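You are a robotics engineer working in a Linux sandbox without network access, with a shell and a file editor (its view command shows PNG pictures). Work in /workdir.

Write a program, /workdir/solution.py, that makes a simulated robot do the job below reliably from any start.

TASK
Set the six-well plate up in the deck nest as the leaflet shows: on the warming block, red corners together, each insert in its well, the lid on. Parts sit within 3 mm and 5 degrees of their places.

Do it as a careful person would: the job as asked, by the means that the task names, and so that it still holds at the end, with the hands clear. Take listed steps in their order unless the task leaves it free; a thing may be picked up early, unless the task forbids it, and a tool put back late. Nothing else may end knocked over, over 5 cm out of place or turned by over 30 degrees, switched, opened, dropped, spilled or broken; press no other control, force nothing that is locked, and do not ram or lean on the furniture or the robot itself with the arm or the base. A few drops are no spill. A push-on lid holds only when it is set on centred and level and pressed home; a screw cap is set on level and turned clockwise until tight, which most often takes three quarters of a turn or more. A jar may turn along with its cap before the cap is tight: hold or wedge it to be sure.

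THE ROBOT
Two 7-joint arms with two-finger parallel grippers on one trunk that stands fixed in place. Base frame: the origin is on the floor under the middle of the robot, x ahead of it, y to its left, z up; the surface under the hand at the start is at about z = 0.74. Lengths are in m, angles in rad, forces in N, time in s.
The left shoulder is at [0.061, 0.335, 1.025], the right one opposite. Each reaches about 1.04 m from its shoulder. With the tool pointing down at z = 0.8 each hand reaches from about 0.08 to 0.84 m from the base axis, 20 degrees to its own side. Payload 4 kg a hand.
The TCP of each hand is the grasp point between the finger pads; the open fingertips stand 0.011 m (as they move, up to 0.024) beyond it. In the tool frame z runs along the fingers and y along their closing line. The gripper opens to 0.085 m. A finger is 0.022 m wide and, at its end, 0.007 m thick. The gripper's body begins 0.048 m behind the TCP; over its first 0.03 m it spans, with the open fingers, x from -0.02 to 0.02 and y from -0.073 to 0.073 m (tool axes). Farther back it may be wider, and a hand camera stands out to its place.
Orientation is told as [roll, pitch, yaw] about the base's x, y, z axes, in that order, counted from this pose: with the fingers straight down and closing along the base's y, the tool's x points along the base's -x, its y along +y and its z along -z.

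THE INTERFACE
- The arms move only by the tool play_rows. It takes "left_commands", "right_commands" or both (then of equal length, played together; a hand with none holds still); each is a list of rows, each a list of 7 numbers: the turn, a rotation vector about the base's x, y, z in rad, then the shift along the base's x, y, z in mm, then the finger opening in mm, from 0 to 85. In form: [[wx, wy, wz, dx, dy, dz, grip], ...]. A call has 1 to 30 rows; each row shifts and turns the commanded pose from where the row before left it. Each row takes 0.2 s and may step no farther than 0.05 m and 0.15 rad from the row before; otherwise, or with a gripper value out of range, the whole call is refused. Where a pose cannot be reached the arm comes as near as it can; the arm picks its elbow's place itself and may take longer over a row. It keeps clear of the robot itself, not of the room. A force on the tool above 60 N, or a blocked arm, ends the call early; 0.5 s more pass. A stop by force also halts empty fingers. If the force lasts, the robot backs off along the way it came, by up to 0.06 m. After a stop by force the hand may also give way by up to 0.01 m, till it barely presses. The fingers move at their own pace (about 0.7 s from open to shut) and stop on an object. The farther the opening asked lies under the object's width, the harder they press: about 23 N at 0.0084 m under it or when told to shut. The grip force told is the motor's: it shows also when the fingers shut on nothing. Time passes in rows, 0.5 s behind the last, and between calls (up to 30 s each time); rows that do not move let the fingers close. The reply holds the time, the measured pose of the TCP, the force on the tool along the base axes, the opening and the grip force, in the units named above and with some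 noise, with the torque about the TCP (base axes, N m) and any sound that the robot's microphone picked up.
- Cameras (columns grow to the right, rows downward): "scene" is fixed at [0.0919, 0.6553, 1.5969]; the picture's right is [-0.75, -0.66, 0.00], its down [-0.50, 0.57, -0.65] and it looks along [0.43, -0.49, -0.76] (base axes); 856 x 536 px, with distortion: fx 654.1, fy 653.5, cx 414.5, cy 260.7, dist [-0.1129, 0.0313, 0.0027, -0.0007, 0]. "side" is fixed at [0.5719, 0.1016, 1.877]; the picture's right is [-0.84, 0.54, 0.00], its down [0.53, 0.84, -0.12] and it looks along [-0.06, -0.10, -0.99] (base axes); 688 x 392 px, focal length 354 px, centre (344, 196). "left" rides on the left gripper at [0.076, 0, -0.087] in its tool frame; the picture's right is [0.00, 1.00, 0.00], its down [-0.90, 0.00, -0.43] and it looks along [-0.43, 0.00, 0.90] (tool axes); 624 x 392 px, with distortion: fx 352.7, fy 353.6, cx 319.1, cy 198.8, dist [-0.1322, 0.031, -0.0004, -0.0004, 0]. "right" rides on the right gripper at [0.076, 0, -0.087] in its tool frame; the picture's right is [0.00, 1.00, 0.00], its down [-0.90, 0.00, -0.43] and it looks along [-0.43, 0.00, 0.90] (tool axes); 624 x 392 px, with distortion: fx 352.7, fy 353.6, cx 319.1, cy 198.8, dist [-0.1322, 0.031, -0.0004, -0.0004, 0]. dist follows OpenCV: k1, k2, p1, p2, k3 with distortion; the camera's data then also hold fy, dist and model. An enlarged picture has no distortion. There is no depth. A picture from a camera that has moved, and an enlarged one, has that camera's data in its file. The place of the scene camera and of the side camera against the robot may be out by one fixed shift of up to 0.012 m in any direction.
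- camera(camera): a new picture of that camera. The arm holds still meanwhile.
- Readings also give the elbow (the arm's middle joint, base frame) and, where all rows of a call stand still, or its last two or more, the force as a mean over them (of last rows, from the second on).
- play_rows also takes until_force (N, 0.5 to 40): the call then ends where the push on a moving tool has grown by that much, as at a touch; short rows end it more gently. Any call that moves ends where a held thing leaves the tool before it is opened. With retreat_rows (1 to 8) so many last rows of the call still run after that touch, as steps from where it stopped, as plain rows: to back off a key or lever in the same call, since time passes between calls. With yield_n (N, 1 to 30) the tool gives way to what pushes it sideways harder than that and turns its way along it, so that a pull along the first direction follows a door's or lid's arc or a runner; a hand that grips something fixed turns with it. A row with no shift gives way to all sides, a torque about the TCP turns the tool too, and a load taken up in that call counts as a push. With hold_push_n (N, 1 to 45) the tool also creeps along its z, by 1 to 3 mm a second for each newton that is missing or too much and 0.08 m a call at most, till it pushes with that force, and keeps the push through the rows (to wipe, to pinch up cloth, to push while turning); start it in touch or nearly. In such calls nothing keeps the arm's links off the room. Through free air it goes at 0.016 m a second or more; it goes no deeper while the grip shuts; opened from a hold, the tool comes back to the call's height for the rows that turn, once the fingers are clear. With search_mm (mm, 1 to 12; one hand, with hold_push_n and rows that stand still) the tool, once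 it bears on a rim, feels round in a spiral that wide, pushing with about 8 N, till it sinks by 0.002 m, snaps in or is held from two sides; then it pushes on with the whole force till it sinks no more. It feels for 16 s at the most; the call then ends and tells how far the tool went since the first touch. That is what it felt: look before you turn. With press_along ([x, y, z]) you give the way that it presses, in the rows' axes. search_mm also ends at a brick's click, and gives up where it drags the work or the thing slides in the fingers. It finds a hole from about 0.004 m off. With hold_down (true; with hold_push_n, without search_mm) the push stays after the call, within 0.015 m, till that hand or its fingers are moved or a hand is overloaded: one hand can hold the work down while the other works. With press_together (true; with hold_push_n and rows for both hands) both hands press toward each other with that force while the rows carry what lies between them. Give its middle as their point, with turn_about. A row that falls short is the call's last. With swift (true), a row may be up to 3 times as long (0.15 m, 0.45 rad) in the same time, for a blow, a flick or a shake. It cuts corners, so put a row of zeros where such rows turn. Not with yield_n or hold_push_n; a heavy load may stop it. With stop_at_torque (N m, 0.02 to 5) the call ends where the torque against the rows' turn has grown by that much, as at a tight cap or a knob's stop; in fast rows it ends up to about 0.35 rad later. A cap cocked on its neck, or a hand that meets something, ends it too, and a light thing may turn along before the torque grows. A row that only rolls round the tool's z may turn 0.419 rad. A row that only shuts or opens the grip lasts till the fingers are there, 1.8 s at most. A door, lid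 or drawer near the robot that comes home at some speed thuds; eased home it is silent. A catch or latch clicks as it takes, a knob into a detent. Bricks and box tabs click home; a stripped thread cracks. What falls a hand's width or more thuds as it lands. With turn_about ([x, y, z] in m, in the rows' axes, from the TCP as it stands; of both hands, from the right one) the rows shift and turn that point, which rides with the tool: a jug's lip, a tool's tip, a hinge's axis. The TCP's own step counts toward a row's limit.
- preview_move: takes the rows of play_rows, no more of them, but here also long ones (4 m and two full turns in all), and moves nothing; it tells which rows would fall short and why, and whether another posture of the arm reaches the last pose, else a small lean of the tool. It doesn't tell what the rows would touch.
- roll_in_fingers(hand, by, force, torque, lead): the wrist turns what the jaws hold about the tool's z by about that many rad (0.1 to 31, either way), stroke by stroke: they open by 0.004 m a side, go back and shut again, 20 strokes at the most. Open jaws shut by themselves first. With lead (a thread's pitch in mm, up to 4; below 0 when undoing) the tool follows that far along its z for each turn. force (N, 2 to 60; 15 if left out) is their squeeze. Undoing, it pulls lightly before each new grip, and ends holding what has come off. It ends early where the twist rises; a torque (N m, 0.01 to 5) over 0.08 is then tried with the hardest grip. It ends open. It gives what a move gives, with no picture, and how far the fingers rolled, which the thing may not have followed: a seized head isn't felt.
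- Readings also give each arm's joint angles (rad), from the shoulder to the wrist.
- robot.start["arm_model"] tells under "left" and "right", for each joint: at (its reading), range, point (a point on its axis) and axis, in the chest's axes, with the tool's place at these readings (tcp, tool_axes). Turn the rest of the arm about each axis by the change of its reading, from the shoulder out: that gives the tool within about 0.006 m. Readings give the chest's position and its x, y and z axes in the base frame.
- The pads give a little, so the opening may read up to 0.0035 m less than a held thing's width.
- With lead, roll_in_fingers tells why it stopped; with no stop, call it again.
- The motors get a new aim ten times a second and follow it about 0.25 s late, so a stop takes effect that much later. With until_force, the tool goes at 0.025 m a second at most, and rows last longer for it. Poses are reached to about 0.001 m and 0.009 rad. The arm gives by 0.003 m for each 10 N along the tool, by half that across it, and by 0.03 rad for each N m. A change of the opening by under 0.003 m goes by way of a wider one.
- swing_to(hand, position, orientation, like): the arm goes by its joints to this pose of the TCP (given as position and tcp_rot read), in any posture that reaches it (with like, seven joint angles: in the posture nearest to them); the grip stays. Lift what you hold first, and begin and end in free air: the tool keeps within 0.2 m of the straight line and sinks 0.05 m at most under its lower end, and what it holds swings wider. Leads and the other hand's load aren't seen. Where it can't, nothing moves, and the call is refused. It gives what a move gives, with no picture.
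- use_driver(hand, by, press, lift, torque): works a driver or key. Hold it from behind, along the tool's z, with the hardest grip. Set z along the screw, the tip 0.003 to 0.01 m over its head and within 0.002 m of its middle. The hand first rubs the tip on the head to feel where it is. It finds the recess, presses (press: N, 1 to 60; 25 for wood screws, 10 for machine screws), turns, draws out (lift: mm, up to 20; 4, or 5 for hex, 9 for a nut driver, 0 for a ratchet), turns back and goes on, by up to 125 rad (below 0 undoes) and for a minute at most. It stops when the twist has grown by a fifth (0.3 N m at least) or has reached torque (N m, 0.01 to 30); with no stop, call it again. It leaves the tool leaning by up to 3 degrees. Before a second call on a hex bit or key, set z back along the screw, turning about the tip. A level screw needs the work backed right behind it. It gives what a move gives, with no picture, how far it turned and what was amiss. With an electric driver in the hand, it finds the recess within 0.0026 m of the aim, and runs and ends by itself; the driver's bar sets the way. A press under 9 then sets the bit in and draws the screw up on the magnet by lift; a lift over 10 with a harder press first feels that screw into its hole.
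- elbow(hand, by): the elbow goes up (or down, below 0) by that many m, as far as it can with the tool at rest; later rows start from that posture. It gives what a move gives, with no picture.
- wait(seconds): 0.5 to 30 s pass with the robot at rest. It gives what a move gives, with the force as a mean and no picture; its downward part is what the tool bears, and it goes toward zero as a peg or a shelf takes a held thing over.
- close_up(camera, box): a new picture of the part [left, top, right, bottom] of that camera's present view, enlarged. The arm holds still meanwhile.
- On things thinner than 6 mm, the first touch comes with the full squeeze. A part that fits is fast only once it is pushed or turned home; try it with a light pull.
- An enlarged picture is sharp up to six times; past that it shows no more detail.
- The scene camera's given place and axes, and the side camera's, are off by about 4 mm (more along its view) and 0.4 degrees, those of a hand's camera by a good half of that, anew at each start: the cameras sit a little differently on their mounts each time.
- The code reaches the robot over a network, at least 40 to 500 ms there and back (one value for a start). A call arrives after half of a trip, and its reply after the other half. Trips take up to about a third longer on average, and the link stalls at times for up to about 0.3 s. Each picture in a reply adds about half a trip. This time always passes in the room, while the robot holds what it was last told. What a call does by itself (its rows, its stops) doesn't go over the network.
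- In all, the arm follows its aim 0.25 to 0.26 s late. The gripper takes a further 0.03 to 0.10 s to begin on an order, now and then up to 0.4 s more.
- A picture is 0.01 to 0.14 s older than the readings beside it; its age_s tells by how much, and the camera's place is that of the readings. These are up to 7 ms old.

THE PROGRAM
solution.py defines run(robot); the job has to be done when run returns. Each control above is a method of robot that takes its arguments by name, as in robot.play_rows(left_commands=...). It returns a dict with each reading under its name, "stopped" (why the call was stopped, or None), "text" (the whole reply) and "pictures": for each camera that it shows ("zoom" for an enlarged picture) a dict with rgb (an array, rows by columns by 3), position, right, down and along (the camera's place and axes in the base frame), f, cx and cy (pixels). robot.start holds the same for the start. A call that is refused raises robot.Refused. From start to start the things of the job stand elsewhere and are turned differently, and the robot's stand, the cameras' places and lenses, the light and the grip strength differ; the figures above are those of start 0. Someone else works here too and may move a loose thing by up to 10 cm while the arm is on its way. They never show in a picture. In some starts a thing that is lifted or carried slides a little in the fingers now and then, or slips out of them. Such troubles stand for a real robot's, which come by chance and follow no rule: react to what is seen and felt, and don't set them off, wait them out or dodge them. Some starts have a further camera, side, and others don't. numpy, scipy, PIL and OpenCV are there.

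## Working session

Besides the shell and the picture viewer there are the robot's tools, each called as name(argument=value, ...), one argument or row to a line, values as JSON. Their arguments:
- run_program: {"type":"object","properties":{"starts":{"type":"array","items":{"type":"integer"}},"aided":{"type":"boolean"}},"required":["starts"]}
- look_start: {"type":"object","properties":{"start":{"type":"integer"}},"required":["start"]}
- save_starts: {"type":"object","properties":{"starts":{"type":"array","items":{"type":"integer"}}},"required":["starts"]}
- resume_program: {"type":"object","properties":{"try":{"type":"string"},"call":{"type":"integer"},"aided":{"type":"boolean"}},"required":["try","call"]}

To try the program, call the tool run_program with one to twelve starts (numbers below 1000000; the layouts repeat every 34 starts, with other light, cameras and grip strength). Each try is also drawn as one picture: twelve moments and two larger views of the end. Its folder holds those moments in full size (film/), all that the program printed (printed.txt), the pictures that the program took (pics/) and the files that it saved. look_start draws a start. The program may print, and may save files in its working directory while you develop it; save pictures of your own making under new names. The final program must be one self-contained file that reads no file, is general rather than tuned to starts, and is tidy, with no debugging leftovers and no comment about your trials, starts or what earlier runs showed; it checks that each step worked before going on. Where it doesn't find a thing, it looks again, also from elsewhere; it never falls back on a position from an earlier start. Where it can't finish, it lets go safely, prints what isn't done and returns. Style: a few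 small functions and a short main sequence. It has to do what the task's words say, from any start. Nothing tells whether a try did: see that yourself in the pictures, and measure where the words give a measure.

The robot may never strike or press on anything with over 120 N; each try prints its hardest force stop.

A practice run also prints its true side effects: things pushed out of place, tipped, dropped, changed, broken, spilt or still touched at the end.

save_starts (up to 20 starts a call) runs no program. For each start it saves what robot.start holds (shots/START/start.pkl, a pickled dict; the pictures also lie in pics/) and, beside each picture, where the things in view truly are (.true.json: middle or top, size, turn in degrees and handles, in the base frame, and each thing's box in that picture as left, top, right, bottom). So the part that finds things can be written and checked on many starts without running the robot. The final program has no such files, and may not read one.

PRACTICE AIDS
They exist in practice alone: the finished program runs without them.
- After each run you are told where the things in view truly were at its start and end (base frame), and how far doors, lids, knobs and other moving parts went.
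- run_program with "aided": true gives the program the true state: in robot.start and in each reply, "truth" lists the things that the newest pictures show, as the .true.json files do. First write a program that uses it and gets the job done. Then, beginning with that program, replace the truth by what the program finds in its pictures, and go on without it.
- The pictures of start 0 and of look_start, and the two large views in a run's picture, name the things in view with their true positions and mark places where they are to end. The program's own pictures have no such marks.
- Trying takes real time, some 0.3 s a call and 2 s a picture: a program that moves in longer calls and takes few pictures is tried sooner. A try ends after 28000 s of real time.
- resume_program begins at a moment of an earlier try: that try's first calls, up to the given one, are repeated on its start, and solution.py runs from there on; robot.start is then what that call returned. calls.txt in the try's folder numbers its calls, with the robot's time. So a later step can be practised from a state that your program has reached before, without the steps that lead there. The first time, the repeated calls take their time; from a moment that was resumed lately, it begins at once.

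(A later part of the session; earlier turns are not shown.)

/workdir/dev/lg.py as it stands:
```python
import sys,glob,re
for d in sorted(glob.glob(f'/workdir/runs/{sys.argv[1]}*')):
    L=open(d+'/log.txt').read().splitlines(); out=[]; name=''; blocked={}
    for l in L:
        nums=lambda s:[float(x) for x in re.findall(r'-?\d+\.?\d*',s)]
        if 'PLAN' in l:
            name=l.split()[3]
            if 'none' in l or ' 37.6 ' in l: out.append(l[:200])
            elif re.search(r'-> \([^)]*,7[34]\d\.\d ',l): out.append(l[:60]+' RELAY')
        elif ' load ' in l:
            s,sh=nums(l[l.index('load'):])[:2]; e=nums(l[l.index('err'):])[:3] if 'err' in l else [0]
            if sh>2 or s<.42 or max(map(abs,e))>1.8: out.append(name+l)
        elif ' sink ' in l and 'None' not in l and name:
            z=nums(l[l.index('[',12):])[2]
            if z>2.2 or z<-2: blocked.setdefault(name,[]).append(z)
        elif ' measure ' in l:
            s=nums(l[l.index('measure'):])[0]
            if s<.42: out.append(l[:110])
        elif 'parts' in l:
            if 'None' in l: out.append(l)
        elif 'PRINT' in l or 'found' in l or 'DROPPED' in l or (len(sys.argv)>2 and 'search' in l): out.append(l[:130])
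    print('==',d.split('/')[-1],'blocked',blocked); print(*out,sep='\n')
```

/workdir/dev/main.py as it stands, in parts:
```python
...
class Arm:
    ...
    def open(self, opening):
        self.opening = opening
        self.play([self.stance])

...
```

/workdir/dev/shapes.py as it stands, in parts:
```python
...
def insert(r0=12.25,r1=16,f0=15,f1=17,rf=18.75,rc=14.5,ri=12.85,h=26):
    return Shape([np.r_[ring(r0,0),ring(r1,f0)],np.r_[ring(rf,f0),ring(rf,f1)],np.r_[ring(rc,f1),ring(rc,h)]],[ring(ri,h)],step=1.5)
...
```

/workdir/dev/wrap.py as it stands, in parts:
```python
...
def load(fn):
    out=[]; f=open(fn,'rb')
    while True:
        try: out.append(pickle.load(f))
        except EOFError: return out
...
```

```bash
cd /workdir && python dev/lg.py 018 | grep -v slipped | grep -v DROPPED | cut -c1-175
```

```text
== 018_start39 blocked {'warming': [13.0]}
[142 75] found blue insert (434.9,-95.4,740.6 y-106.9 t0.0) err[-0.1 -0.4  0.5] t0
[202 117] found blue insert (568.1,-218.4,753.2 y-81.0 t73.5) err[0.4 0.3 0.9] t73
[202 119] PLAN blue insert (568.1,-218.4,753.2 y-81.0 t73.5) right cost 1.2 0 37.6 [ 563.5 -244.2  772.7   35.4   -9.4  -97.9] -> (585.0,-180.0,740.2 y-81.0 t0.0)
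[217 120] PRINT Trying again: the right arm was stopped on its way.
[231 121] PRINT Trying again: the right arm was stopped on its way.
[245 121] PRINT Trying again: the right arm was stopped on its way.
[259 122] PRINT Trying again: the right arm was stopped on its way.
[273 123] PRINT Trying again: the right arm was stopped on its way.
[304 167] found blue insert (584.6,-179.7,740.4 y1.0 t0.0) err[-0.4  0.3  0.3] t0
[362 212] found yellow insert (528.3,-70.4,740.5 y-107.3 t0.0) err[ 0.3 -0.4  0.4] t0
== 018_start41 blocked {'warming': [8.7, 4.1, 13.1], 'yellow': [2.3]}
[167 94] found blue insert (566.0,-111.3,771.6 y60.9 t0.0) err[-0.0 -0.3  0.5] t0
[227 142] found blue insert (676.8,-66.6,752.6 y-63.2 t72.7) err[0.2 0.3 0.5] t73
[227 143] PLAN blue insert (676.8,-66.6,752.6 y-63.2 t72.7) right cost 0.97 0 37.6 [688.1 -89.9 772.5  31.5  17.2 -59.0] -> (610.0,-155.0,740.0 y-63.2 t0.0)
[261 177] found blue insert (610.1,-156.1,740.1 y-57.9 t0.0) err[ 0.1 -0.1 -0.0] t0
[264 178]   measure blue insert 0.03 None d None 
[264 178] PRINT Trying again: the blue insert is no longer where it was.
[284 209] found blue insert (557.5,-177.1,740.4 y62.6 t0.0) err[-0.5 -0.1  0.3] t0
[347 267] found yellow insert (398.4,6.6,752.0 y-152.6 t73.3) err[-0.1  0.1 -0.3] t73
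[347 268] PLAN yellow insert (398.4,6.6,752.0 y-152.6 t73.3) left cost 0.83 0 37.6 [373.9  -2.6 771.6  11.4 -34.5  18.9] -> (435.0,20.0,740.0 y-152.6 t0.0)
[380 304] found yellow insert (434.5,21.6,740.0 y-110.6 t0.0) err[ 0.5 -0.4 -0.1] t0
[441 344] found yellow insert (710.7,194.6,739.8 y60.8 t0.0) err[-0.3 -0.4 -0.3] t0
yellow[456 347]   load 0.73 shift 2.1 [-1.1  0.2 -1.1] gap 27.7 err[-0.7 -0.1 -0.9] t0  t1.0)
[500 414] found green insert (684.5,-40.3,765.8 y-155.7 t179.8) err[-0.5 -0.3 -0.1] t180
[536 460] found green insert (656.1,-141.1,763.1 y-89.0 t114.0) err[ 0.4  0.5 -0.1] t114
[536 463] PLAN green insert (656.1,-141.1,763.1 y-89.0 t114.0) right cost 0.61 0 37.6 [ 657.9 -124.1  775.1   -8.7   -3.2  -99.0] -> (660.2,-142.2,753.2 y-89.0 t71.6)
[570 495] found green insert (657.6,-143.3,752.8 y76.9 t73.2) err[-0.3  0.1  0.5] t72
[570 496] PLAN green insert (657.6,-143.3,752.8 y76.9 t73.2) right cost 1.91 0 37.6 [ 654.7 -118.9  773.4  -29.9   -6.4  -87.1] -> (660.0,-130.0,740.0 y76.9 t0.0)
[602 526] found green insert (660.3,-131.1,739.6 y161.5 t0.0) err[ 0.3 -0.1 -0.5] t0
[628 546] PLAN green insert (746.4,-248.5,740.0 y-1.0 t0.0)  RELAY
[659 577] found green insert (623.2,-141.7,739.9 y-120.4 t0.0) err[ 0.2  0.3 -0.2] t0
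[726 606] PRINT The plate is set up.
== 018_start44 blocked {'warming': [12.7]}
[159 76] found blue insert (361.1,-124.8,740.0 y-118.7 t0.0) err[ 0.1  0.2 -0.1] t0
[214 119] found blue insert (533.4,-258.7,740.2 y0.3 t0.0) err[0.4 0.3 0.1] t0
[334 268] found yellow insert (494.4,-479.2,784.7 y87.5 t83.8) err[-100.1 -250.3   33.1] t0
[334 270] PLAN yellow insert (494.4,-479.2,784.7 y87.5 t83.8) right cost 1.71 0 37.6 [ 493.2 -451.3  800.5  -40.7   -2.6  -86.9] -> (535.0,-230.0,740.2 y87.5 t0.0)
[337 270]   measure yellow insert 0.16 None d None 
[337 270] PRINT Trying again: the yellow insert is no longer where it was.
[417 420] found yellow insert (647.9,-481.7,794.3 y-95.0 t74.8) err[  54.3 -278.2   44.7] t0
[417 422] PLAN yellow insert (647.9,-481.7,794.3 y-95.0 t74.8) right cost 0.97 0 37.6 [ 649.2 -508.3  813.2   37.5    3.1 -267.9] -> (635.0,-255.0,740.2 y-95.0 t0.0)
[418 422] PRINT Trying again: the right arm was stopped on its way.
[419 422] PRINT Trying again: the right arm was stopped on its way.
[433 423] PRINT Trying again: the right arm was stopped on its way.
[494 521] found yellow insert (489.3,-475.7,757.3 y122.0 t80.7) err[-105.0 -247.0    6.4] t0
[494 523] PLAN yellow insert (489.3,-475.7,757.3 y122.0 t80.7) right cost 2.26 0 37.6 [ 489.6 -447.2  773.3  -43.6    2.9 -266.5] -> (510.0,-280.0,740.2 y122.0 t0.0)
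[498 523]   measure yellow insert 0.21 None d None 
[498 523] PRINT Trying again: the yellow insert is no longer where it was.
[503 523] PRINT Not in place: yellow insert, yellow insert, green insert, green insert, lid
== 018_start46 blocked {'warming': [10.7, 10.4, 11.7, 14.6, 17.7, 9.5, 10.7, 17.3, 17.5, 18.9, 15.9, 17.2, 15.6, 19.5, 12.4, 10.2], 'green': [-3.3, -2.2]}
warming[77 32]   load 0.76 shift 4.0 [ 0.0  0.0 -5.7] gap 49.9 err[-0.4  0.3  3.9] t0  t5.6)
warming[83 33]   load 0.77 shift 1.6 [ 0.6 -0.8 -0.3] gap 49.9 err[ 0.3 -0.1  4.2] t6  t0.3)
warming[105 34]   load 0.82 shift 0.8 [-0.1  0.2  0.6] gap 49.9 err[-0.3  0.6  3.5] t6  t0.7)
warming[129 36]   load 0.82 shift 0.4 [-0.1  0.0 -0.3] gap 49.9 err[ 0.2 -0.4  3.9] t5  t0.3)
warming[147 37]   load 0.8 shift 0.0 [0.0 0.0 0.0] gap 49.9 err[0.4 0.3 3.5] t6  t0.1)
[150 37] PRINT Trying again: the warming block does not go home.
[176 56] found warming block (411.2,21.2,740.1 y-90.0 t0.0) err[ 0.2  0.2 -0.1] t0
[256 97] found blue insert (420.0,-65.2,752.5 y141.6 t73.6) err[ 0.2 -0.4  0.2] t72
[256 99] PLAN blue insert (420.0,-65.2,752.5 y141.6 t73.6) right cost 1.25 0 37.6 [394.7 -58.3 772.0  -7.1 -36.0 -19.3] -> (435.0,-55.0,740.2 y141.6 t0.0)
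[288 138] found blue insert (433.8,-56.7,739.3 y162.5 t0.0) err[-0.2  0.3 -0.8] t0
[292 140]   measure blue insert 0.02 None d None 
[292 140] PRINT Trying again: the blue insert is no longer where it was.
[313 171] found blue insert (370.5,-17.0,739.5 y-109.1 t0.0) err[-0.5  0.0 -0.6] t0
[370 215] found blue insert (492.0,-290.6,751.8 y149.5 t72.9) err[-0.2 -0.0 -0.4] t72
[370 216] PLAN blue insert (492.0,-290.6,751.8 y149.5 t72.9) right cost 1.99 0 37.6 [ 468.0 -285.8  772.5   -8.9  -29.4 -180.6] -> (510.0,-255.0,740.2 y149.5 t0.0)
[407 254] found blue insert (509.6,-253.8,739.1 y161.7 t0.0) err[-0.4  0.2 -1.0] t0
[457 296] found yellow insert (409.8,-188.7,752.3 y-5.0 t73.8) err[-0.3 -0.3 -0.1] t72
[457 297] PLAN yellow insert (409.8,-188.7,752.3 y-5.0 t73.8) right cost 0.99 0 37.6 [ 434.8 -197.0  771.6   12.0   34.9 -191.1] -> (435.0,-180.0,740.2 y-5.0 t0.0)
[491 341] found yellow insert (435.2,-180.6,739.1 y-107.7 t0.0) err[ 0.2  0.4 -1.0] t0
[546 390] found yellow insert (585.6,-284.1,740.2 y46.7 t0.0) err[-0.4 -0.1  0.1] t0
[600 448] found green insert (693.1,-137.4,752.0 y-15.7 t73.2) err[ 0.4 -0.1 -0.3] t72
[600 451] PLAN green insert (693.1,-137.4,752.0 y-15.7 t73.2) right cost 0.73 0 37.6 [ 706.9 -137.0  775.1   -3.8   -3.9 -184.1] -> (696.8,-258.3,753.4 y-15.7 t71.6)
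[632 482] found green insert (673.8,-251.3,752.2 y-65.5 t72.8) err[-0.3 -0.5  0.1] t72
[632 485] PLAN green insert (673.8,-251.3,752.2 y-65.5 t72.8) right cost 0.6 0 37.6 [ 692.7 -255.0  775.1   -0.7   13.3 -197.0] -> (690.1,-266.1,753.4 y-65.5 t71.6)
[664 509] found green insert (673.7,-250.2,752.0 y-14.2 t73.3) err[ 0.4 -0.2 -0.3] t72
[664 512] PLAN green insert (673.7,-250.2,752.0 y-14.2 t73.3) right cost 0.26 0 37.6 [ 691.9 -256.8  774.7    5.3   12.1 -197.7] -> (696.9,-258.0,753.4 y-14.2 t71.6)
[697 547] found green insert (674.1,-251.4,752.5 y-48.3 t73.1) err[0.1 0.5 0.2] t72
[697 550] PLAN green insert (674.1,-251.4,752.5 y-48.3 t73.1) right cost 0.52 0 37.6 [ 685.4 -255.6  775.4    1.3  -10.6 -193.6] -> (693.1,-264.1,753.4 y-48.3 t71.6)
[729 585] found green insert (674.0,-251.5,751.7 y-17.5 t73.2) err[-0.3  0.5 -0.6] t72
[729 588] PLAN green insert (674.0,-251.5,751.7 y-17.5 t73.2) right cost 0.17 0 37.6 [ 692.2 -257.9  774.4    4.6   12.2 -198.4] -> (696.7,-258.7,753.4 y-17.5 t71.6)
[765 614] found green insert (674.5,-250.6,752.9 y-23.7 t73.7) err[0.3 0.7 0.5] t72
[765 617] PLAN green insert (674.5,-250.6,752.9 y-23.7 t73.7) right cost 0.31 0 37.6 [ 684.5 -253.1  775.3   -6.2  -13.9 -196.8] -> (696.2,-259.9,753.4 y-23.7 t71.6)
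[798 646] found green insert (674.4,-249.1,752.0 y-29.0 t72.9) err[-0.3  0.0 -0.2] t72
[798 650] PLAN green insert (674.4,-249.1,752.0 y-29.0 t72.9) right cost 0.3 0 37.6 [ 683.8 -252.5  774.6   -7.8  -14.0 -202.6] -> (695.7,-260.9,753.4 y-29.0 t71.6)
[831 678] found green insert (674.2,-250.1,752.2 y-40.1 t73.1) err[-0.0 -0.0 -0.0] t72
[831 681] PLAN green insert (674.2,-250.1,752.2 y-40.1 t73.1) right cost 0.47 0 37.6 [ 683.5 -254.0  774.7  -10.4  -12.2 -208.3] -> (694.4,-262.9,753.4 y-40.1 t71.6)
[863 711] found green insert (675.4,-250.9,752.1 y-24.0 t72.9) err[-0.4 -0.1 -0.1] t72
[863 714] PLAN green insert (675.4,-250.9,752.1 y-24.0 t72.9) right cost 0.15 0 37.6 [ 692.8 -259.0  774.9    5.5   11.6 -204.1] -> (696.2,-260.0,753.4 y-24.0 t71.6)
[898 743] found green insert (675.1,-248.9,752.5 y15.0 t73.0) err[0.4 0.2 0.3] t72
[898 746] PLAN green insert (675.1,-248.9,752.5 y15.0 t73.0) right cost 0.33 0 37.6 [ 693.0 -256.0  775.3    3.5   12.5 -203.8] -> (696.8,-251.8,753.4 y15.0 t71.6)
[933 779] found green insert (674.5,-248.4,752.6 y-40.6 t73.2) err[0.2 0.5 0.3] t72
[933 783] PLAN green insert (674.5,-248.4,752.6 y-40.6 t73.2) right cost 0.45 0 37.6 [ 685.4 -253.5  775.5   -7.6   -7.0 -209.9] -> (694.3,-263.0,753.4 y-40.6 t71.6)
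[965 826] found green insert (672.9,-247.9,751.9 y-29.4 t73.6) err[ 0.1  0.0 -0.5] t72
[965 830] PLAN green insert (672.9,-247.9,751.9 y-29.4 t73.6) right cost 0.28 0 37.6 [ 684.1 -252.4  774.7   -5.2   -8.0 -204.2] -> (695.7,-261.0,753.4 y-29.4 t71.6)
[997 870] found green insert (674.7,-248.0,752.5 y-23.3 t73.4) err[-0.2  0.4  0.2] t72
[997 874] PLAN green insert (674.7,-248.0,752.5 y-23.3 t73.4) right cost 0.23 0 37.6 [ 691.9 -256.9  775.2    6.6   11.5 -205.5] -> (696.2,-259.8,753.4 y-23.3 t71.6)
[1029 920] found green insert (673.5,-251.1,752.3 y-24.2 t74.0) err[-0.1  0.0 -0.2] t72
[1029 924] PLAN green insert (673.5,-251.1,752.3 y-24.2 t74.0) right cost 0.15 0 37.6 [ 683.2 -255.1  774.7   -6.0  -13.5 -202.7] -> (696.2,-260.0,753.4 y-24.2 t71.6)
[1063 965] found green insert (675.0,-249.4,752.3 y15.6 t73.5) err[ 0.4 -0.2 -0.1] t72
[1063 968] PLAN green insert (675.0,-249.4,752.3 y15.6 t73.5) right cost 0.37 0 37.6 [ 684.7 -252.7  774.7   -8.0  -13.3 -202.2] -> (696.8,-251.7,753.4 y15.6 t71.6)
[1096 1011] found green insert (674.9,-248.8,752.4 y-26.9 t72.8) err[-0.0 -0.3  0.2] t72
[1096 1015] PLAN green insert (674.9,-248.8,752.4 y-26.9 t72.8) right cost 0.15 0 37.6 [ 683.9 -253.2  775.0   -7.2  -14.3 -205.3] -> (695.9,-260.5,753.4 y-26.9 t71.6)
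[1131 1053] found green insert (674.5,-249.5,752.6 y-28.0 t73.2) err[-0.4  0.1  0.3] t72
[1131 1056] PLAN green insert (674.5,-249.5,752.6 y-28.0 t73.2) right cost 0.2 0 37.6 [ 683.7 -253.7  775.1   -7.3  -13.8 -205.0] -> (695.8,-260.7,753.4 y-28.0 t71.6)
[1168 1092] found green insert (676.0,-247.8,752.6 y-33.7 t73.0) err[-0.1  0.5  0.3] t72
[1168 1095] PLAN green insert (676.0,-247.8,752.6 y-33.7 t73.0) right cost 0.31 0 37.6 [ 693.3 -256.3  775.3    4.6   12.1 -207.9] -> (695.2,-261.8,753.4 y-33.7 t71.6)
[1201 1138] found green insert (675.5,-248.8,752.2 y-36.6 t72.9) err[-0.2  0.4 -0.0] t72
[1201 1142] PLAN green insert (675.5,-248.8,752.2 y-36.6 t72.9) left cost 0.22 0 37.6 [ 681.1 -252.1  773.4  -15.4  -22.9  149.8] -> (694.8,-262.3,753.4 y-36.6 t71.6)
[1240 1184] found green insert (676.6,-247.8,752.6 y-38.0 t72.9) err[ 0.4 -0.3  0.4] t72
[1240 1187] PLAN green insert (676.6,-247.8,752.6 y-38.0 t72.9) right cost 0.17 0 37.6 [ 684.6 -253.8  775.2   -9.7  -12.6 -216.1] -> (694.6,-262.5,753.4 y-38.0 t71.6)
[1273 1225] found green insert (675.6,-246.5,752.1 y-46.8 t73.1) err[ 0.3 -0.1 -0.2] t72
[1273 1229] PLAN green insert (675.6,-246.5,752.1 y-46.8 t73.1) right cost 0.4 0 37.6 [ 684.1 -252.1  774.6  -11.6  -10.9 -217.4] -> (693.4,-263.9,753.4 y-46.8 t71.6)
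[1308 1264] found green insert (675.1,-247.1,752.2 y-31.8 t73.4) err[-0.3 -0.5 -0.2] t72
[1308 1267] PLAN green insert (675.1,-247.1,752.2 y-31.8 t73.4) right cost 0.16 0 37.6 [ 683.9 -252.3  774.6   -8.0  -13.2 -210.0] -> (695.4,-261.4,753.4 y-31.8 t71.6)
[1343 1303] found green insert (675.2,-249.3,752.2 y-37.6 t73.0) err[-0.2  0.3 -0.0] t72
[1343 1306] PLAN green insert (675.2,-249.3,752.2 y-37.6 t73.0) right cost 0.33 0 37.6 [ 684.1 -254.0  774.8   -9.7  -12.6 -210.3] -> (694.7,-262.5,753.4 y-37.6 t71.6)
[1376 1345] found green insert (675.9,-248.3,752.3 y-29.3 t73.3) err[-0.4  0.2  0.0] t72
[1376 1349] PLAN green insert (675.9,-248.3,752.3 y-29.3 t73.3) right cost 0.39 0 37.6 [ 692.2 -261.8  774.5   13.1   13.9 -215.1] -> (695.7,-261.0,753.4 y-29.3 t71.6)
[1409 1386] found green insert (673.3,-248.0,751.5 y-45.6 t72.8) err[ 0.0 -0.1 -0.7] t72
[1409 1390] PLAN green insert (673.3,-248.0,751.5 y-45.6 t72.8) right cost 0.62 0 37.6 [ 684.3 -252.4  774.5   -9.3   -6.6 -209.9] -> (693.6,-263.7,753.4 y-45.6 t71.6)
[1441 1430] found green insert (675.7,-247.7,752.7 y-29.8 t73.0) err[0.6 0.6 0.5] t72
[1441 1433] PLAN green insert (675.7,-247.7,752.7 y-29.8 t73.0) right cost 0.2 0 37.6 [ 684.7 -252.1  775.3   -7.8  -13.8 -206.5] -> (695.6,-261.1,753.4 y-29.8 t71.6)
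[1476 1476] found green insert (676.0,-249.5,751.6 y-34.5 t72.9) err[-0.3  0.3 -0.6] t72
[1476 1479] PLAN green insert (676.0,-249.5,751.6 y-34.5 t72.9) right cost 0.27 0 37.6 [ 684.9 -254.1  774.2   -9.0  -13.2 -209.0] -> (695.1,-261.9,753.4 y-34.5 t71.6)
[1510 1522] found green insert (677.1,-246.8,751.9 y-33.7 t73.0) err[ 0.4  0.3 -0.3] t72
[1510 1525] PLAN green insert (677.1,-246.8,751.9 y-33.7 t73.0) right cost 0.14 0 37.6 [ 685.4 -252.4  774.4   -8.7  -13.2 -212.8] -> (695.2,-261.8,753.4 y-33.7 t71.6)
[1544 1570] found green insert (676.3,-248.9,752.6 y-29.4 t73.0) err[-0.3 -0.5  0.4] t72
[1544 1574] PLAN green insert (676.3,-248.9,752.6 y-29.4 t73.0) right cost 0.23 0 37.6 [ 693.9 -260.4  774.9   10.5   15.5 -210.7] -> (695.7,-261.0,753.4 y-29.4 t71.6)
[1561 1575] PRINT Not in place: green insert, green insert, lid
```

```bash
cd /workdir && cat > dev/calls.py <<'E'
import sys,glob; sys.path.insert(0,'/workdir/dev')
from wrap import *
np.set_printoptions(precision=2)
rec=load(glob.glob(f'/workdir/runs/{sys.argv[1]}*')[0]+'/rec.pkl')
for n in range(int(sys.argv[2]),int(sys.argv[3])+1):
    name,kw,r=rec[n]
    if name=='play_rows':
        s='left' if 'left_commands' in kw else 'right'; rows=np.array(kw[s+'_commands'])
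        extra=[l for l in r['text'].splitlines() if not l.startswith(('clock','left_','right_','chest')) and 'joints allow' not in l]
        print(n,s,len(rows),(rows[:,:3].sum(0)*57.3).round(),rows[:,3:6].sum(0).round(),np.array(r[s+'_position'])*1000,np.degrees(r[s+'_tcp_rot']).round(),np.array(r[s+'_joint angles']),np.array(r[s+'_wrist_force']),extra)
E
python dev/calls.py 018_start39 213 220; python dev/calls.py 018_start44 416 421;  python dev/calls.py 018_start44 432 435
```

```text
213 right 30 [0.00 0.00 0.00] [  0.00  -0.00 -45.00] [ 595.80 -184.30  770.90] [ -1.00 -37.00 159.00] [ 0.02  1.41 -0.45  0.46  0.09  1.85 -0.59] [0.70 0.30 0.70] ["stopped in row 29 (right hand): the force on the tool changed by as much as was asked; the commanded pose now lies on the row's line, as far along as the tool got"]
214 right 1 [0.00 0.00 0.00] [0.00 0.00 0.00] [ 595.80 -184.20  770.80] [ -1.00 -37.00 159.00] [ 0.02  1.41 -0.45  0.46  0.09  1.85 -0.59] [-0.10  0.20  0.30] []
215 right 5 [0.00 0.00 0.00] [ 0.00  0.00 12.00] [ 595.60 -184.70  783.20] [ -1.00 -37.00 159.00] [ 0.02  1.39 -0.45  0.47  0.09  1.87 -0.60] [-0.60 -0.20  0.70] []
216 right 2 [0.00 0.00 0.00] [ 0.00  0.00 40.00] [ 595.80 -185.30  824.40] [ -0.00 -37.00 159.00] [ 0.03  1.34 -0.45  0.45  0.07  1.94 -0.62] [0.50 0.10 0.10] []
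217 right 30 [ 15.00 -42.00  78.00] [ -8.00  20.00 197.00] [ 574.20 -186.60  948.10] [ -1.00 -37.00 159.00] [-0.01  1.15 -0.56  0.51  0.09  2.05 -0.73] [ 0.10 -0.30 -0.10] ['right hand out of reach, approached as far as the arm can: row 5 (row 5: joint 6 at its end (1 is at the shoulder); short by 0.011 m and 0.017 rad)']
218 right 30 [ 23.00 -44.00  99.00] [-226.00 -240.00  112.00] [ 571.00 -187.50  960.80] [ -1.00 -37.00 159.00] [-0.01  1.12 -0.52  0.53  0.04  2.05 -0.71] [0.80 0.00 0.00] ['right hand out of reach, approached as far as the arm can: row 2 (row 2: joint 6 at its end (1 is at the shoulder); short by 0.028 m and 0.0 rad)']
219 left 18 [ -6.00   9.00 -72.00] [ 102.00 -241.00   30.00] [ 420.10  219.90 1091.00] [ 1.00 10.00  9.00] [ 0.27  0.27  0.02  1.40 -0.05  1.63  2.74] [ 0.30  1.10 -0.40] []
418 right 30 [  30.00   41.00 -131.00] [141.00 -35.00   0.00] [ 561.10 -485.30  917.80] [-17.00  -2.00 178.00] [-3.06 -1.23 -1.47  1.24 -1.37  2.05  1.13] [0.30 0.30 0.00] ['right hand out of reach, approached as far as the arm can: row 19 (row 19: joint 1, 6 at its end (1 is at the shoulder); short by 0.005 m and 0.052 rad)']
419 right 22 [-16.00 -12.00  73.00] [ 92.00  20.00 104.00] [ 559.70 -479.90  969.80] [-17.00  -2.00 178.00] [-3.06 -1.11 -1.53  1.18 -1.26  2.05  1.07] [ 0.30  0.00 -0.40] ['right hand out of reach, approached as far as the arm can: row 3 (row 3: joint 1, 6 at its end (1 is at the shoulder); short by 0.039 m and 0.0 rad)']
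420 right 28 [-16.00 -16.00 101.00] [-240.00   20.00   90.00] [ 559.30 -479.30  983.90] [-17.00  -2.00 178.00] [-3.06 -1.08 -1.54  1.15 -1.24  2.06  1.05] [-0.10  0.20  1.40] ['right hand out of reach, approached as far as the arm can: row 2 (row 2: joint 1, 6 at its end (1 is at the shoulder); short by 0.03 m and 0.0 rad)']
421 left 18 [ -6.00  10.00 -71.00] [  99.00 -237.00   33.00] [ 417.30  221.90 1092.80] [ 1.00 10.00  9.00] [-0.22  0.34 -0.69  1.39  0.14  1.64  2.53] [-0.40  0.00  0.00] []
432 left 18 [-9.00 14.00 71.00] [-281.00  240.00  -10.00] [ 319.80  460.20 1059.90] [-0.00 -0.00 80.00] [-0.75 -0.03 -0.28  1.84 -0.01  1.32  2.22] [ 0.40 -0.30  0.30] []
433 right 30 [ -3.00 -16.00 133.00] [-106.00  198.00   72.00] [ 556.10 -474.50 1027.30] [-16.00  -1.00 178.00] [-3.06 -0.98 -1.58  1.10 -1.17  2.06  0.99] [0.10 0.20 0.10] ['right hand out of reach, approached as far as the arm can: row 1 (row 1: joint 1, 6 at its end (1 is at the shoulder); short by 0.01 m and 0.0 rad)']
434 right 25 [-15.00 -14.00 101.00] [-236.00   14.00   33.00] [ 555.20 -473.80 1034.80] [-15.00  -1.00 177.00] [-3.06 -0.96 -1.60  1.09 -1.14  2.05  0.97] [ 0.10 -0.40  1.00] ['right hand out of reach, approached as far as the arm can: row 1 (row 1: joint 1, 6 at its end (1 is at the shoulder); short by 0.009 m and 0.0 rad)']
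435 left 18 [ -6.00  10.00 -71.00] [ 100.00 -240.00   30.00] [ 421.00  219.40 1089.90] [ 1.00 10.00  8.00] [-0.24  0.36 -0.73  1.38  0.16  1.64  2.51] [-0.60  0.00 -0.50] []
```

```bash
cd /workdir && python - <<'E'
import sys,glob,pickle; sys.path.insert(0,'dev')
import numpy as np
np.set_printoptions(precision=2,suppress=True,linewidth=200)
for d in sorted(glob.glob('runs/01[34678]*')):
    f=open(d+'/rec.pkl','rb'); Q=[];N=[];short=[]; n=-1
    while True:
        try: name,kw,r=pickle.load(f)
        except EOFError: break
        n+=1
        if name=='play_rows':
            s='left' if 'left_commands' in kw else 'right'; Q.append(r[s+'_joint angles']); N.append(n)
            if 'out of reach' in r['text']: short.append(n)
    Q=np.array(Q); bad=[n for n,q in zip(N,Q) if abs(q[0])>2]
    print(d[5:],np.abs(Q).max(0),Q[:,1].min().round(2),short[:6],bad[:3])
E
```

```text
013_start12 [1.2  1.3  1.24 1.88 0.93 1.82 2.95] -0.36 [] []
013_start17 [1.07 1.35 1.32 1.97 1.11 2.01 2.69] -0.3 [218] []
013_start2 [1.9  1.26 1.81 1.85 0.92 1.94 2.62] -0.04 [] []
013_start3 [1.57 1.28 1.25 2.16 0.78 1.92 2.61] -0.06 [] []
013_start4 [3.06 1.27 1.96 1.93 1.36 1.94 2.72] -1.18 [24, 27, 30, 33, 34, 37] [12, 15, 18]
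013_start5 [1.96 1.36 1.8  1.85 0.89 1.92 2.63] -0.04 [] []
013_start6 [1.57 1.21 1.26 2.46 0.79 1.91 2.61] -0.04 [] []
013_start7 [0.79 1.27 0.73 2.11 0.5  1.85 2.67] -0.04 [] []
014_start10 [1.68 1.23 1.28 2.32 0.8  1.91 2.66] -0.04 [] []
014_start11 [1.42 1.29 1.2  2.22 0.76 1.89 2.6 ] -0.04 [] []
014_start13 [1.86 1.07 1.73 2.12 0.87 1.94 2.72] -0.07 [] []
014_start14 [1.94 1.25 1.68 2.02 0.85 1.93 2.63] -0.04 [] []
014_start15 [0.88 1.21 0.72 2.37 0.46 1.83 2.64] -0.06 [] []
014_start16 [1.44 1.24 1.21 2.44 0.73 1.91 2.6 ] -0.05 [] []
014_start8 [1.4  1.18 1.19 2.05 0.78 1.9  2.64] -0.07 [] []
014_start9 [1.44 1.23 1.21 2.08 0.72 1.89 2.7 ] -0.06 [] []
016_start20 [1.89 1.4  2.   1.93 1.85 2.03 2.74] -0.04 [] []
016_start36 [0.96 1.42 1.06 2.27 0.77 1.88 2.98] -0.11 [270, 292, 314, 336, 351, 355] []
017_start20 [0.9  1.34 0.72 1.87 0.66 1.87 2.67] -0.07 [] []
017_start36 [2.59 1.31 2.96 1.97 1.44 1.83 2.88] -1.08 [] [532, 533, 534]
017_start39 [1.7  1.27 1.27 1.86 0.85 1.93 2.63] -0.05 [] []
018_start39 [1.91 1.41 1.86 1.86 0.93 2.06 2.86] -0.06 [217, 218, 222, 226, 231, 232] []
018_start41 [1.49 1.43 2.08 2.2  2.02 1.88 2.54] -0.05 [] []
018_start44 [3.06 1.63 2.62 2.31 1.37 2.06 3.07] -1.63 [357, 361, 418, 419, 420, 424] [168, 171, 174]
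018_start46 [1.65 1.33 1.93 2.42 2.1  1.83 2.92] -0.24 [] []
```

```bash
cd /workdir && python dev/calls.py 013_start4 1 40 | cut -c1-260; python dev/calls.py 018_start44 160 176 | cut -c1-200; python dev/calls.py 013_start17 217 219 | cut -c1-330;  python dev/calls.py 016_start36 270 270 | cut -c1-330
```

```text
1 right 18 [  0.00   0.00 -80.00] [-113.00 -130.00  -39.00] [ 319.00 -459.70 1058.60] [ -0.00   0.00 -80.00] [ 1.19 -0.41  1.23  1.88  0.39  1.42  1.69] [-0.90 -0.90 -0.40] []
2 left 7 [-1.00 10.00  8.00] [-32.00 138.00 -13.00] [ 419.80  220.50 1089.50] [-0.00 10.00  8.00] [ 0.03  0.28 -0.29  1.41  0.00  1.61  2.68] [-0.20 -0.80  0.00] []
5 left 8 [ 0.00 -1.00  0.00] [170.00  -0.00 -20.00] [ 589.90  219.50 1069.00] [0.00 9.00 9.00] [ 0.08  0.72 -0.26  0.76  0.11  1.81  2.72] [-1.00  1.30  0.20] []
8 left 6 [  3.00 -23.00  -0.00] [10.00  1.00  1.00] [ 599.40  220.50 1072.50] [ -0.00 -14.00   9.00] [ 0.13  0.42 -0.20  1.28  0.20  1.23  2.64] [-0.70  0.60 -0.20] []
11 left 18 [-9.00 10.00 71.00] [-280.00  239.00  -12.00] [ 320.00  460.30 1059.40] [-0.00 -0.00 80.00] [-0.28 -0.04  0.17  1.86  0.01  1.32  2.20] [ 0.10 -0.10  0.00] []
12 right 18 [ 6.00  6.00 72.00] [101.00 240.00  31.00] [ 420.60 -219.60 1091.50] [ 0.00 10.00 -9.00] [ 2.52 -0.60  1.67  1.44  0.46  1.72  2.18] [0.20 0.00 0.30] []
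15 right 8 [-0.00 -1.00  0.00] [169.00  -0.00 -22.00] [ 588.80 -221.80 1070.00] [ 0.00  9.00 -8.00] [ 2.91 -0.89  1.91  0.81  0.76  1.94  2.41] [0.00 0.80 1.40] []
18 right 5 [ -4.00 -23.00  -0.00] [11.00  2.00  0.00] [ 600.90 -218.10 1069.20] [  0.00 -14.00  -9.00] [ 2.71 -0.69  1.84  1.31  0.85  1.46  2.22] [-0.50 -1.10 -0.40] []
21 right 12 [14.00 -2.00 -1.00] [  -6.00  171.00 -122.00] [594.40 -45.20 946.60] [ 14.00 -14.00 -14.00] [ 2.95 -0.83  1.96  1.52  0.98  1.01  1.78] [-0.50 -0.50  0.40] []
24 right 8 [-5.00  7.00  0.00] [ 77.00 150.00 -33.00] [617.00  -1.70 948.80] [ 12.00 -12.00 -13.00] [ 3.06 -1.11  1.63  1.29  1.30  1.40  1.71] [-0.70  0.30  0.40] ['right hand out of reach, approached as far as the arm can: row 3 (row 3: joint 1 at its end (1
27 right 23 [  4.00  15.00 -78.00] [ 38.00  43.00 -66.00] [620.50  -3.20 949.30] [ 13.00 -12.00 -15.00] [ 3.06 -1.10  1.65  1.29  1.28  1.38  1.70] [-0.40 -0.60 -0.40] ['right hand out of reach, approached as far as the arm can: row 4 (row 4: joint 1 at its en
30 right 24 [ 21.00  10.00 -73.00] [56.00 26.00 60.00] [621.40  -5.40 965.20] [ 13.00 -12.00 -15.00] [ 3.06 -1.13  1.56  1.27  1.33  1.45  1.68] [-0.50 -0.70 -0.40] ['right hand out of reach, approached as far as the arm can: row 2 (row 2: joint 1 at its end (
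33 right 30 [  12.00   13.00 -140.00] [  2.00 104.00   0.00] [620.80  -6.30 965.70] [ 13.00 -12.00 -17.00] [ 3.06 -1.04  1.70  1.27  1.22  1.36  1.69] [-0.30  0.50  0.70] ['right hand out of reach, approached as far as the arm can: row 3 (row 3: joint 1 at its
34 right 12 [  3.00  -2.00 -25.00] [  1.00  20.00 -29.00] [623.20  -6.20 966.30] [ 14.00 -12.00 -21.00] [ 3.06 -1.07  1.66  1.28  1.26  1.38  1.60] [ 1.00  0.20 -0.40] ['right hand out of reach, approached as far as the arm can: row 2 (row 2: joint 1 at its en
37 right 30 [   4.00    8.00 -147.00] [ 5.00 51.00  0.00] [624.80  -9.60 967.60] [ 15.00 -12.00 -26.00] [ 3.06 -1.09  1.61  1.29  1.32  1.43  1.49] [0.00 0.50 0.20] ['right hand out of reach, approached as far as the arm can: row 8 (row 8: joint 1 at its end (
38 right 28 [   3.00   -7.00 -105.00] [ 23.00  51.00 -82.00] [624.90 -10.50 967.80] [ 15.00 -12.00 -27.00] [ 3.06 -1.11  1.58  1.29  1.36  1.45  1.47] [-0.30  0.60  0.00] ['right hand out of reach, approached as far as the arm can: row 1 (row 1: joint 1 at its
160 right 30 [  -0.00    0.00 -147.00] [-13.00   5.00 -14.00] [ 361.50 -124.60  894.90] [   0.00   -0.00 -163.00] [-1.68 -0.94 -1.51  1.97 -0.96  1.39  0.76] [0.60 0.20 0.80] []
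161 right 3 [0.00 0.00 0.00] [  0.00   0.00 -73.00] [ 360.00 -125.20  819.50] [   0.00   -0.00 -163.00] [-1.74 -1.04 -1.66  2.07 -1.13  1.26  0.86] [-0.20  0.00  0.70] []
164 right 1 [-0.00  0.00 -1.00] [1.00 0.00 0.00] [ 360.90 -124.50  819.70] [  -0.00   -0.00 -164.00] [-1.74 -1.04 -1.66  2.07 -1.13  1.26  0.85] [ 0.80 -0.20 -0.10] []
165 right 10 [0.00 0.00 0.00] [  0.00  -0.00 -38.00] [ 361.60 -124.30  783.60] [   0.00   -0.00 -164.00] [-1.77 -1.11 -1.73  2.09 -1.22  1.22  0.90] [-0.10  0.70  0.20] []
166 right 1 [0.00 0.00 0.00] [0.00 0.00 0.00] [ 361.70 -124.30  784.00] [   0.00   -0.00 -164.00] [-1.77 -1.10 -1.73  2.09 -1.22  1.22  0.90] [-0.30 -0.90  0.90] []
167 right 5 [0.00 0.00 0.00] [ 0.00  0.00 40.00] [ 361.50 -123.20  822.20] [  -0.00   -0.00 -164.00] [-1.74 -1.05 -1.65  2.06 -1.13  1.28  0.85] [0.00 0.60 0.10] []
168 right 17 [-0.00 -0.00 44.00] [207.00 223.00  83.00] [568.90  98.20 905.90] [   0.00   -0.00 -120.00] [-2.19 -1.17 -1.90  0.67 -1.07  1.69  0.72] [-0.10 -0.40 -0.20] []
171 right 2 [-0.00  0.00  0.00] [ 11.00  11.00 -21.00] [580.10 108.60 885.10] [   0.00   -0.00 -120.00] [-2.22 -1.22 -1.92  0.59 -1.09  1.68  0.68] [0.30 0.20 0.20] []
174 right 4 [  1.00  -1.00 -15.00] [  0.00   1.00 -21.00] [580.40 110.80 864.50] [   0.00    1.00 -135.00] [-2.19 -1.24 -1.89  0.66 -1.12  1.63  0.45] [-0.90  0.70  1.40] []
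175 right 1 [0.00 0.00 0.00] [-0.00 -1.00  0.00] [579.70 108.80 865.20] [   0.00    1.00 -135.00] [-2.18 -1.23 -1.89  0.68 -1.12  1.63  0.46] [0.80 1.10 0.50] []
176 right 1 [0.00 0.00 0.00] [0.00 1.00 0.00] [580.60 109.10 864.60] [   0.00    1.00 -135.00] [-2.19 -1.24 -1.89  0.67 -1.12  1.63  0.46] [ 0.10  0.60 -0.20] []
218 left 30 [  11.00    4.00 -143.00] [ -38.00 -157.00    0.00] [667.70  37.40 934.30] [ -0.00  -5.00 139.00] [ 0.48  1.25  1.16  0.04 -1.11  1.97  0.28] [-0.50  0.40 -0.80] ['left hand out of reach, approached as far as the arm can: row 12 (row 12: joint 4 at its end (1 is at the shoulder); short by 0.008 m and 0.122 rad)']
219 left 5 [ 0.00 -0.00 -0.00] [  -0.00   -0.00 -111.00] [670.00  39.60 835.40] [ -1.00  -5.00 138.00] [ 0.69  1.29  1.20  0.55 -1.05  1.69  0.55] [ 0.20  4.20 16.00] []
270 right 30 [  11.00   11.00 -137.00] [ 17.00 -12.00   2.00] [ 698.80  -34.40 1012.70] [  5.00  -5.00 -58.00] [ 0.47  1.15  0.33  0.02 -0.25  1.88  1.70] [ 0.50  0.10 -0.30] ['right hand out of reach, approached as far as the arm can: row 16 (row 16: joint 4 at its end (1 is at the shoulder); short by 0.003 m and 0.105 rad)']
```

```bash
cd /workdir && cp solution.py dev/solution_inj.py && cat > solution.py <<'E'
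import numpy as np
def run(robot):
    print(robot.start['right_joint angles'],robot.start['left_joint angles'])
    for side,s in (('right',-1),('left',1)):
        try:
            r=robot.swing_to(hand=side,position=[0.44,s*0.49,1.03],orientation=[0,0,s*1.4],like=[-s*0.35,0.3,0,1.55,0,1.3,2.15 if s>0 else 2.15])
            print(r['text'][:1200])
        except robot.Refused as e: print('refused',e)
E
python - <<'E'
import pickle,numpy as np
np.set_printoptions(precision=2,suppress=True,linewidth=200)
for s in range(0,24,2):
    st=pickle.load(open(f'/workdir/shots/{s}/start.pkl','rb')); print(s,np.array(st['left_joint angles']),np.array(st['right_joint angles']),np.array(st['right_position']))
E
python dev/calls.py 014_start8 1 1;  python dev/calls.py 014_start8 11 11
```

```text
0 [ 0.14  0.24 -0.37  1.4   0.08  1.52  2.64] [-0.43  0.57 -1.07  1.53  0.51  1.34  2.45] [ 0.49 -0.23  1.01]
2 [ 0.09  0.59 -0.62  1.23  0.33  1.42  2.47] [-0.72  0.63 -1.45  1.55  0.63  1.52  2.4 ] [ 0.46 -0.28  1.05]
4 [ 0.34  0.39 -0.35  1.22  0.13  1.56  2.47] [ 2.1  -0.6   1.42  1.56  0.59  1.66  2.49] [ 0.43 -0.33  1.1 ]
6 [-0.15  0.47 -0.71  1.36  0.3   1.42  2.6 ] [-0.66  0.5  -1.29  1.4   0.48  1.59  2.56] [ 0.47 -0.28  1.1 ]
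8 [-0.14  0.41 -0.54  1.49  0.21  1.31  2.71] [-0.45  0.57 -1.17  1.42  0.52  1.49  2.44] [ 0.49 -0.23  1.05]
10 [ 0.13  0.35 -0.52  1.49  0.18  1.35  2.49] [-0.63  0.57 -1.28  1.53  0.55  1.45  2.46] [ 0.47 -0.27  1.04]
12 [ 0.72  0.33 -0.07  1.49  0.02  1.33  2.35] [ 0.52  0.65  1.24  1.42 -0.61  1.5  -2.44] [ 0.54 -0.41  1.02]
14 [ 0.12  0.58 -0.56  1.23  0.3   1.42  2.49] [-0.65  0.58 -1.41  1.4   0.58  1.63  2.44] [ 0.47 -0.27  1.09]
16 [-0.03  0.38 -0.75  1.45  0.26  1.41  2.41] [-0.6   0.69 -1.13  1.42  0.62  1.42  2.61] [ 0.54 -0.32  1.  ]
18 [-0.07  0.34 -0.72  1.51  0.23  1.38  2.48] [ 0.02  0.37 -0.68  1.43  0.23  1.43  2.44] [ 0.44 -0.13  1.07]
20 [ 0.13  0.35 -0.53  1.39  0.17  1.45  2.49] [-0.15  0.3  -0.79  1.4   0.21  1.53  2.52] [ 0.43 -0.17  1.11]
22 [-0.45  0.76 -1.26  1.4   0.72  1.48  2.36] [-0.17  0.55 -0.83  1.39  0.41  1.37  2.48] [ 0.51 -0.18  1.02]
1 right 17 [  0.00   0.00 -80.00] [-173.00 -231.00    9.00] [ 320.10 -460.10 1060.90] [ -0.00   0.00 -80.00] [-1.40 -0.02 -0.90  1.82 -0.01  1.33  2.24] [ 0.10 -0.60  0.10] []
11 left 18 [-9.00 10.00 71.00] [-278.00  240.00  -11.00] [ 319.40  460.40 1060.50] [-0.00  0.00 80.00] [-0.56 -0.04 -0.08  1.85 -0.01  1.33  2.23] [0.20 0.20 0.10] []
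```

resume_program(
  try="013_start4",
  call=21,
)

```text
start 4: the program ran to its end; ended at 52 s after 2 calls; force stops 0; side effects: none; picture: runs/019_start4/film.png
truly, at the start (base frame, m): warming block middle [0.445, 0.129, 0.745], turned -97.0 degrees; six-well plate middle [0.613, 0.399, 0.75], turned 77.0 degrees; blue well insert middle [0.506, -0.305, 0.753], turned -99.0 degrees; yellow well insert middle [0.613, -0.116, 0.753], turned -163.0 degrees; green well insert middle [0.484, -0.249, 0.753], turned -179.0 degrees; green well insert middle [0.574, -0.22, 0.753], turned 85.0 degrees; blue well insert middle [0.629, -0.045, 0.753], turned -34.0 degrees; yellow well insert middle [0.724, -0.051, 0.753], turned 139.0 degrees; deep lid middle [0.791, -0.229, 0.764], turned 156.0 degrees; cracked shelf middle [0.674, -0.467, 0.757], turned -178.0 degrees
truly, at the end (base frame, m): warming block middle [0.445, 0.129, 0.745], turned -97.0 degrees; six-well plate middle [0.613, 0.399, 0.75], turned 77.0 degrees; blue well insert middle [0.506, -0.305, 0.753], turned -99.0 degrees; yellow well insert middle [0.613, -0.116, 0.753], turned -163.0 degrees; green well insert middle [0.484, -0.249, 0.753], turned -179.0 degrees; green well insert middle [0.574, -0.22, 0.753], turned 85.0 degrees; blue well insert middle [0.629, -0.045, 0.753], turned -34.0 degrees; yellow well insert middle [0.724, -0.051, 0.753], turned 139.0 degrees; deep lid middle [0.791, -0.229, 0.764], turned 156.0 degrees; shelf middle [0.625, -0.671, 0.882], turned -90.0 degrees; new shelf middle [0.625, -0.671, 0.847], turned -90.0 degrees; shelf middle [0.625, -0.671, 0.812], turned -90.0 degrees; cracked shelf middle [0.674, -0.467, 0.757],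 turned -178.0 degrees; shelf middle [0.625, -0.671, 0.777], turned -90.0 degrees
[2.95, -0.834, 1.96, 1.525, 0.979, 1.014, 1.785] [-0.291, -0.04, 0.169, 1.855, 0.007, 1.323, 2.201]
clock: 50.7
left_position: [0.3204, 0.4604, 1.0595]
left_tcp_rot: [-0.001, -0.002, 1.4]
left_wrist_force: [-0.4, 0.3, 0.2]
left_wrist_torque: [0.0, 0.0, 0.02]
left_finger_gap: 0.0851
left_grasp_force: 0.0
left_joint angles: [-0.291, -0.04, 0.169, 1.855, 0.007, 1.323, 2.201]
left_elbow: [0.0412, 0.328, 1.4434]
right_position: [0.4401, -0.4903, 1.03]
right_tcp_rot: [0.004, -0.002, -1.4]
right_wrist_force: [-0.1, -0.4, 0.6]
right_wrist_torque: [0.0, 0.02, 0.02]
right_finger_gap: 0.0855
right_grasp_force: 0.0
right_joint angles: [-0.084, 0.272, 0.419, 1.611, -0.115, 1.279, 2.264]
right_elbow: [0.1742, -0.3447, 1.4273]
chest position: [0.0002, -0.0001, 1.0247]
chest axes: [[1.0, 0.0, 0.0], [0.0, 1.0, 0.0], [0.0, 0.0, 1.0]]
clock: 52.2
left_position: [0.4405, 0.4899, 1.0297]
left_tcp_rot: [0.005, 0.002, 1.4]
left_wrist_force: [0.1, -1.2, -1.0]
left_wrist_torque: [0.01, 0.0, -0.01]
left_finger_gap: 0.0851
left_grasp_force: 0.0
left_joint angles: [-0.386, 0.272, 0.017, 1.592, -0.003, 1.283, 2.147]
left_elbow: [0.1655, 0.3778, 1.4272]
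right_position: [0.4403, -0.4901, 1.0303]
right_tcp_rot: [0.004, -0.002, -1.4]
right_wrist_force: [1.0, -0.7, -0.3]
right_wrist_torque: [-0.01, -0.01, 0.01]
right_finger_gap: 0.0855
right_grasp_force: 0.0
right_joint angles: [-0.084, 0.271, 0.419, 1.611, -0.113, 1.279, 2.264]
right_elbow: [0.1741, -0.3459, 1.4264]
chest position: [0.0002, -0.0001, 1.0247]
chest axes: [[1.0, 0.0, 0.0], [0.0, 1.0, 0.0], [0.0, 0.0, 1.0]]
```

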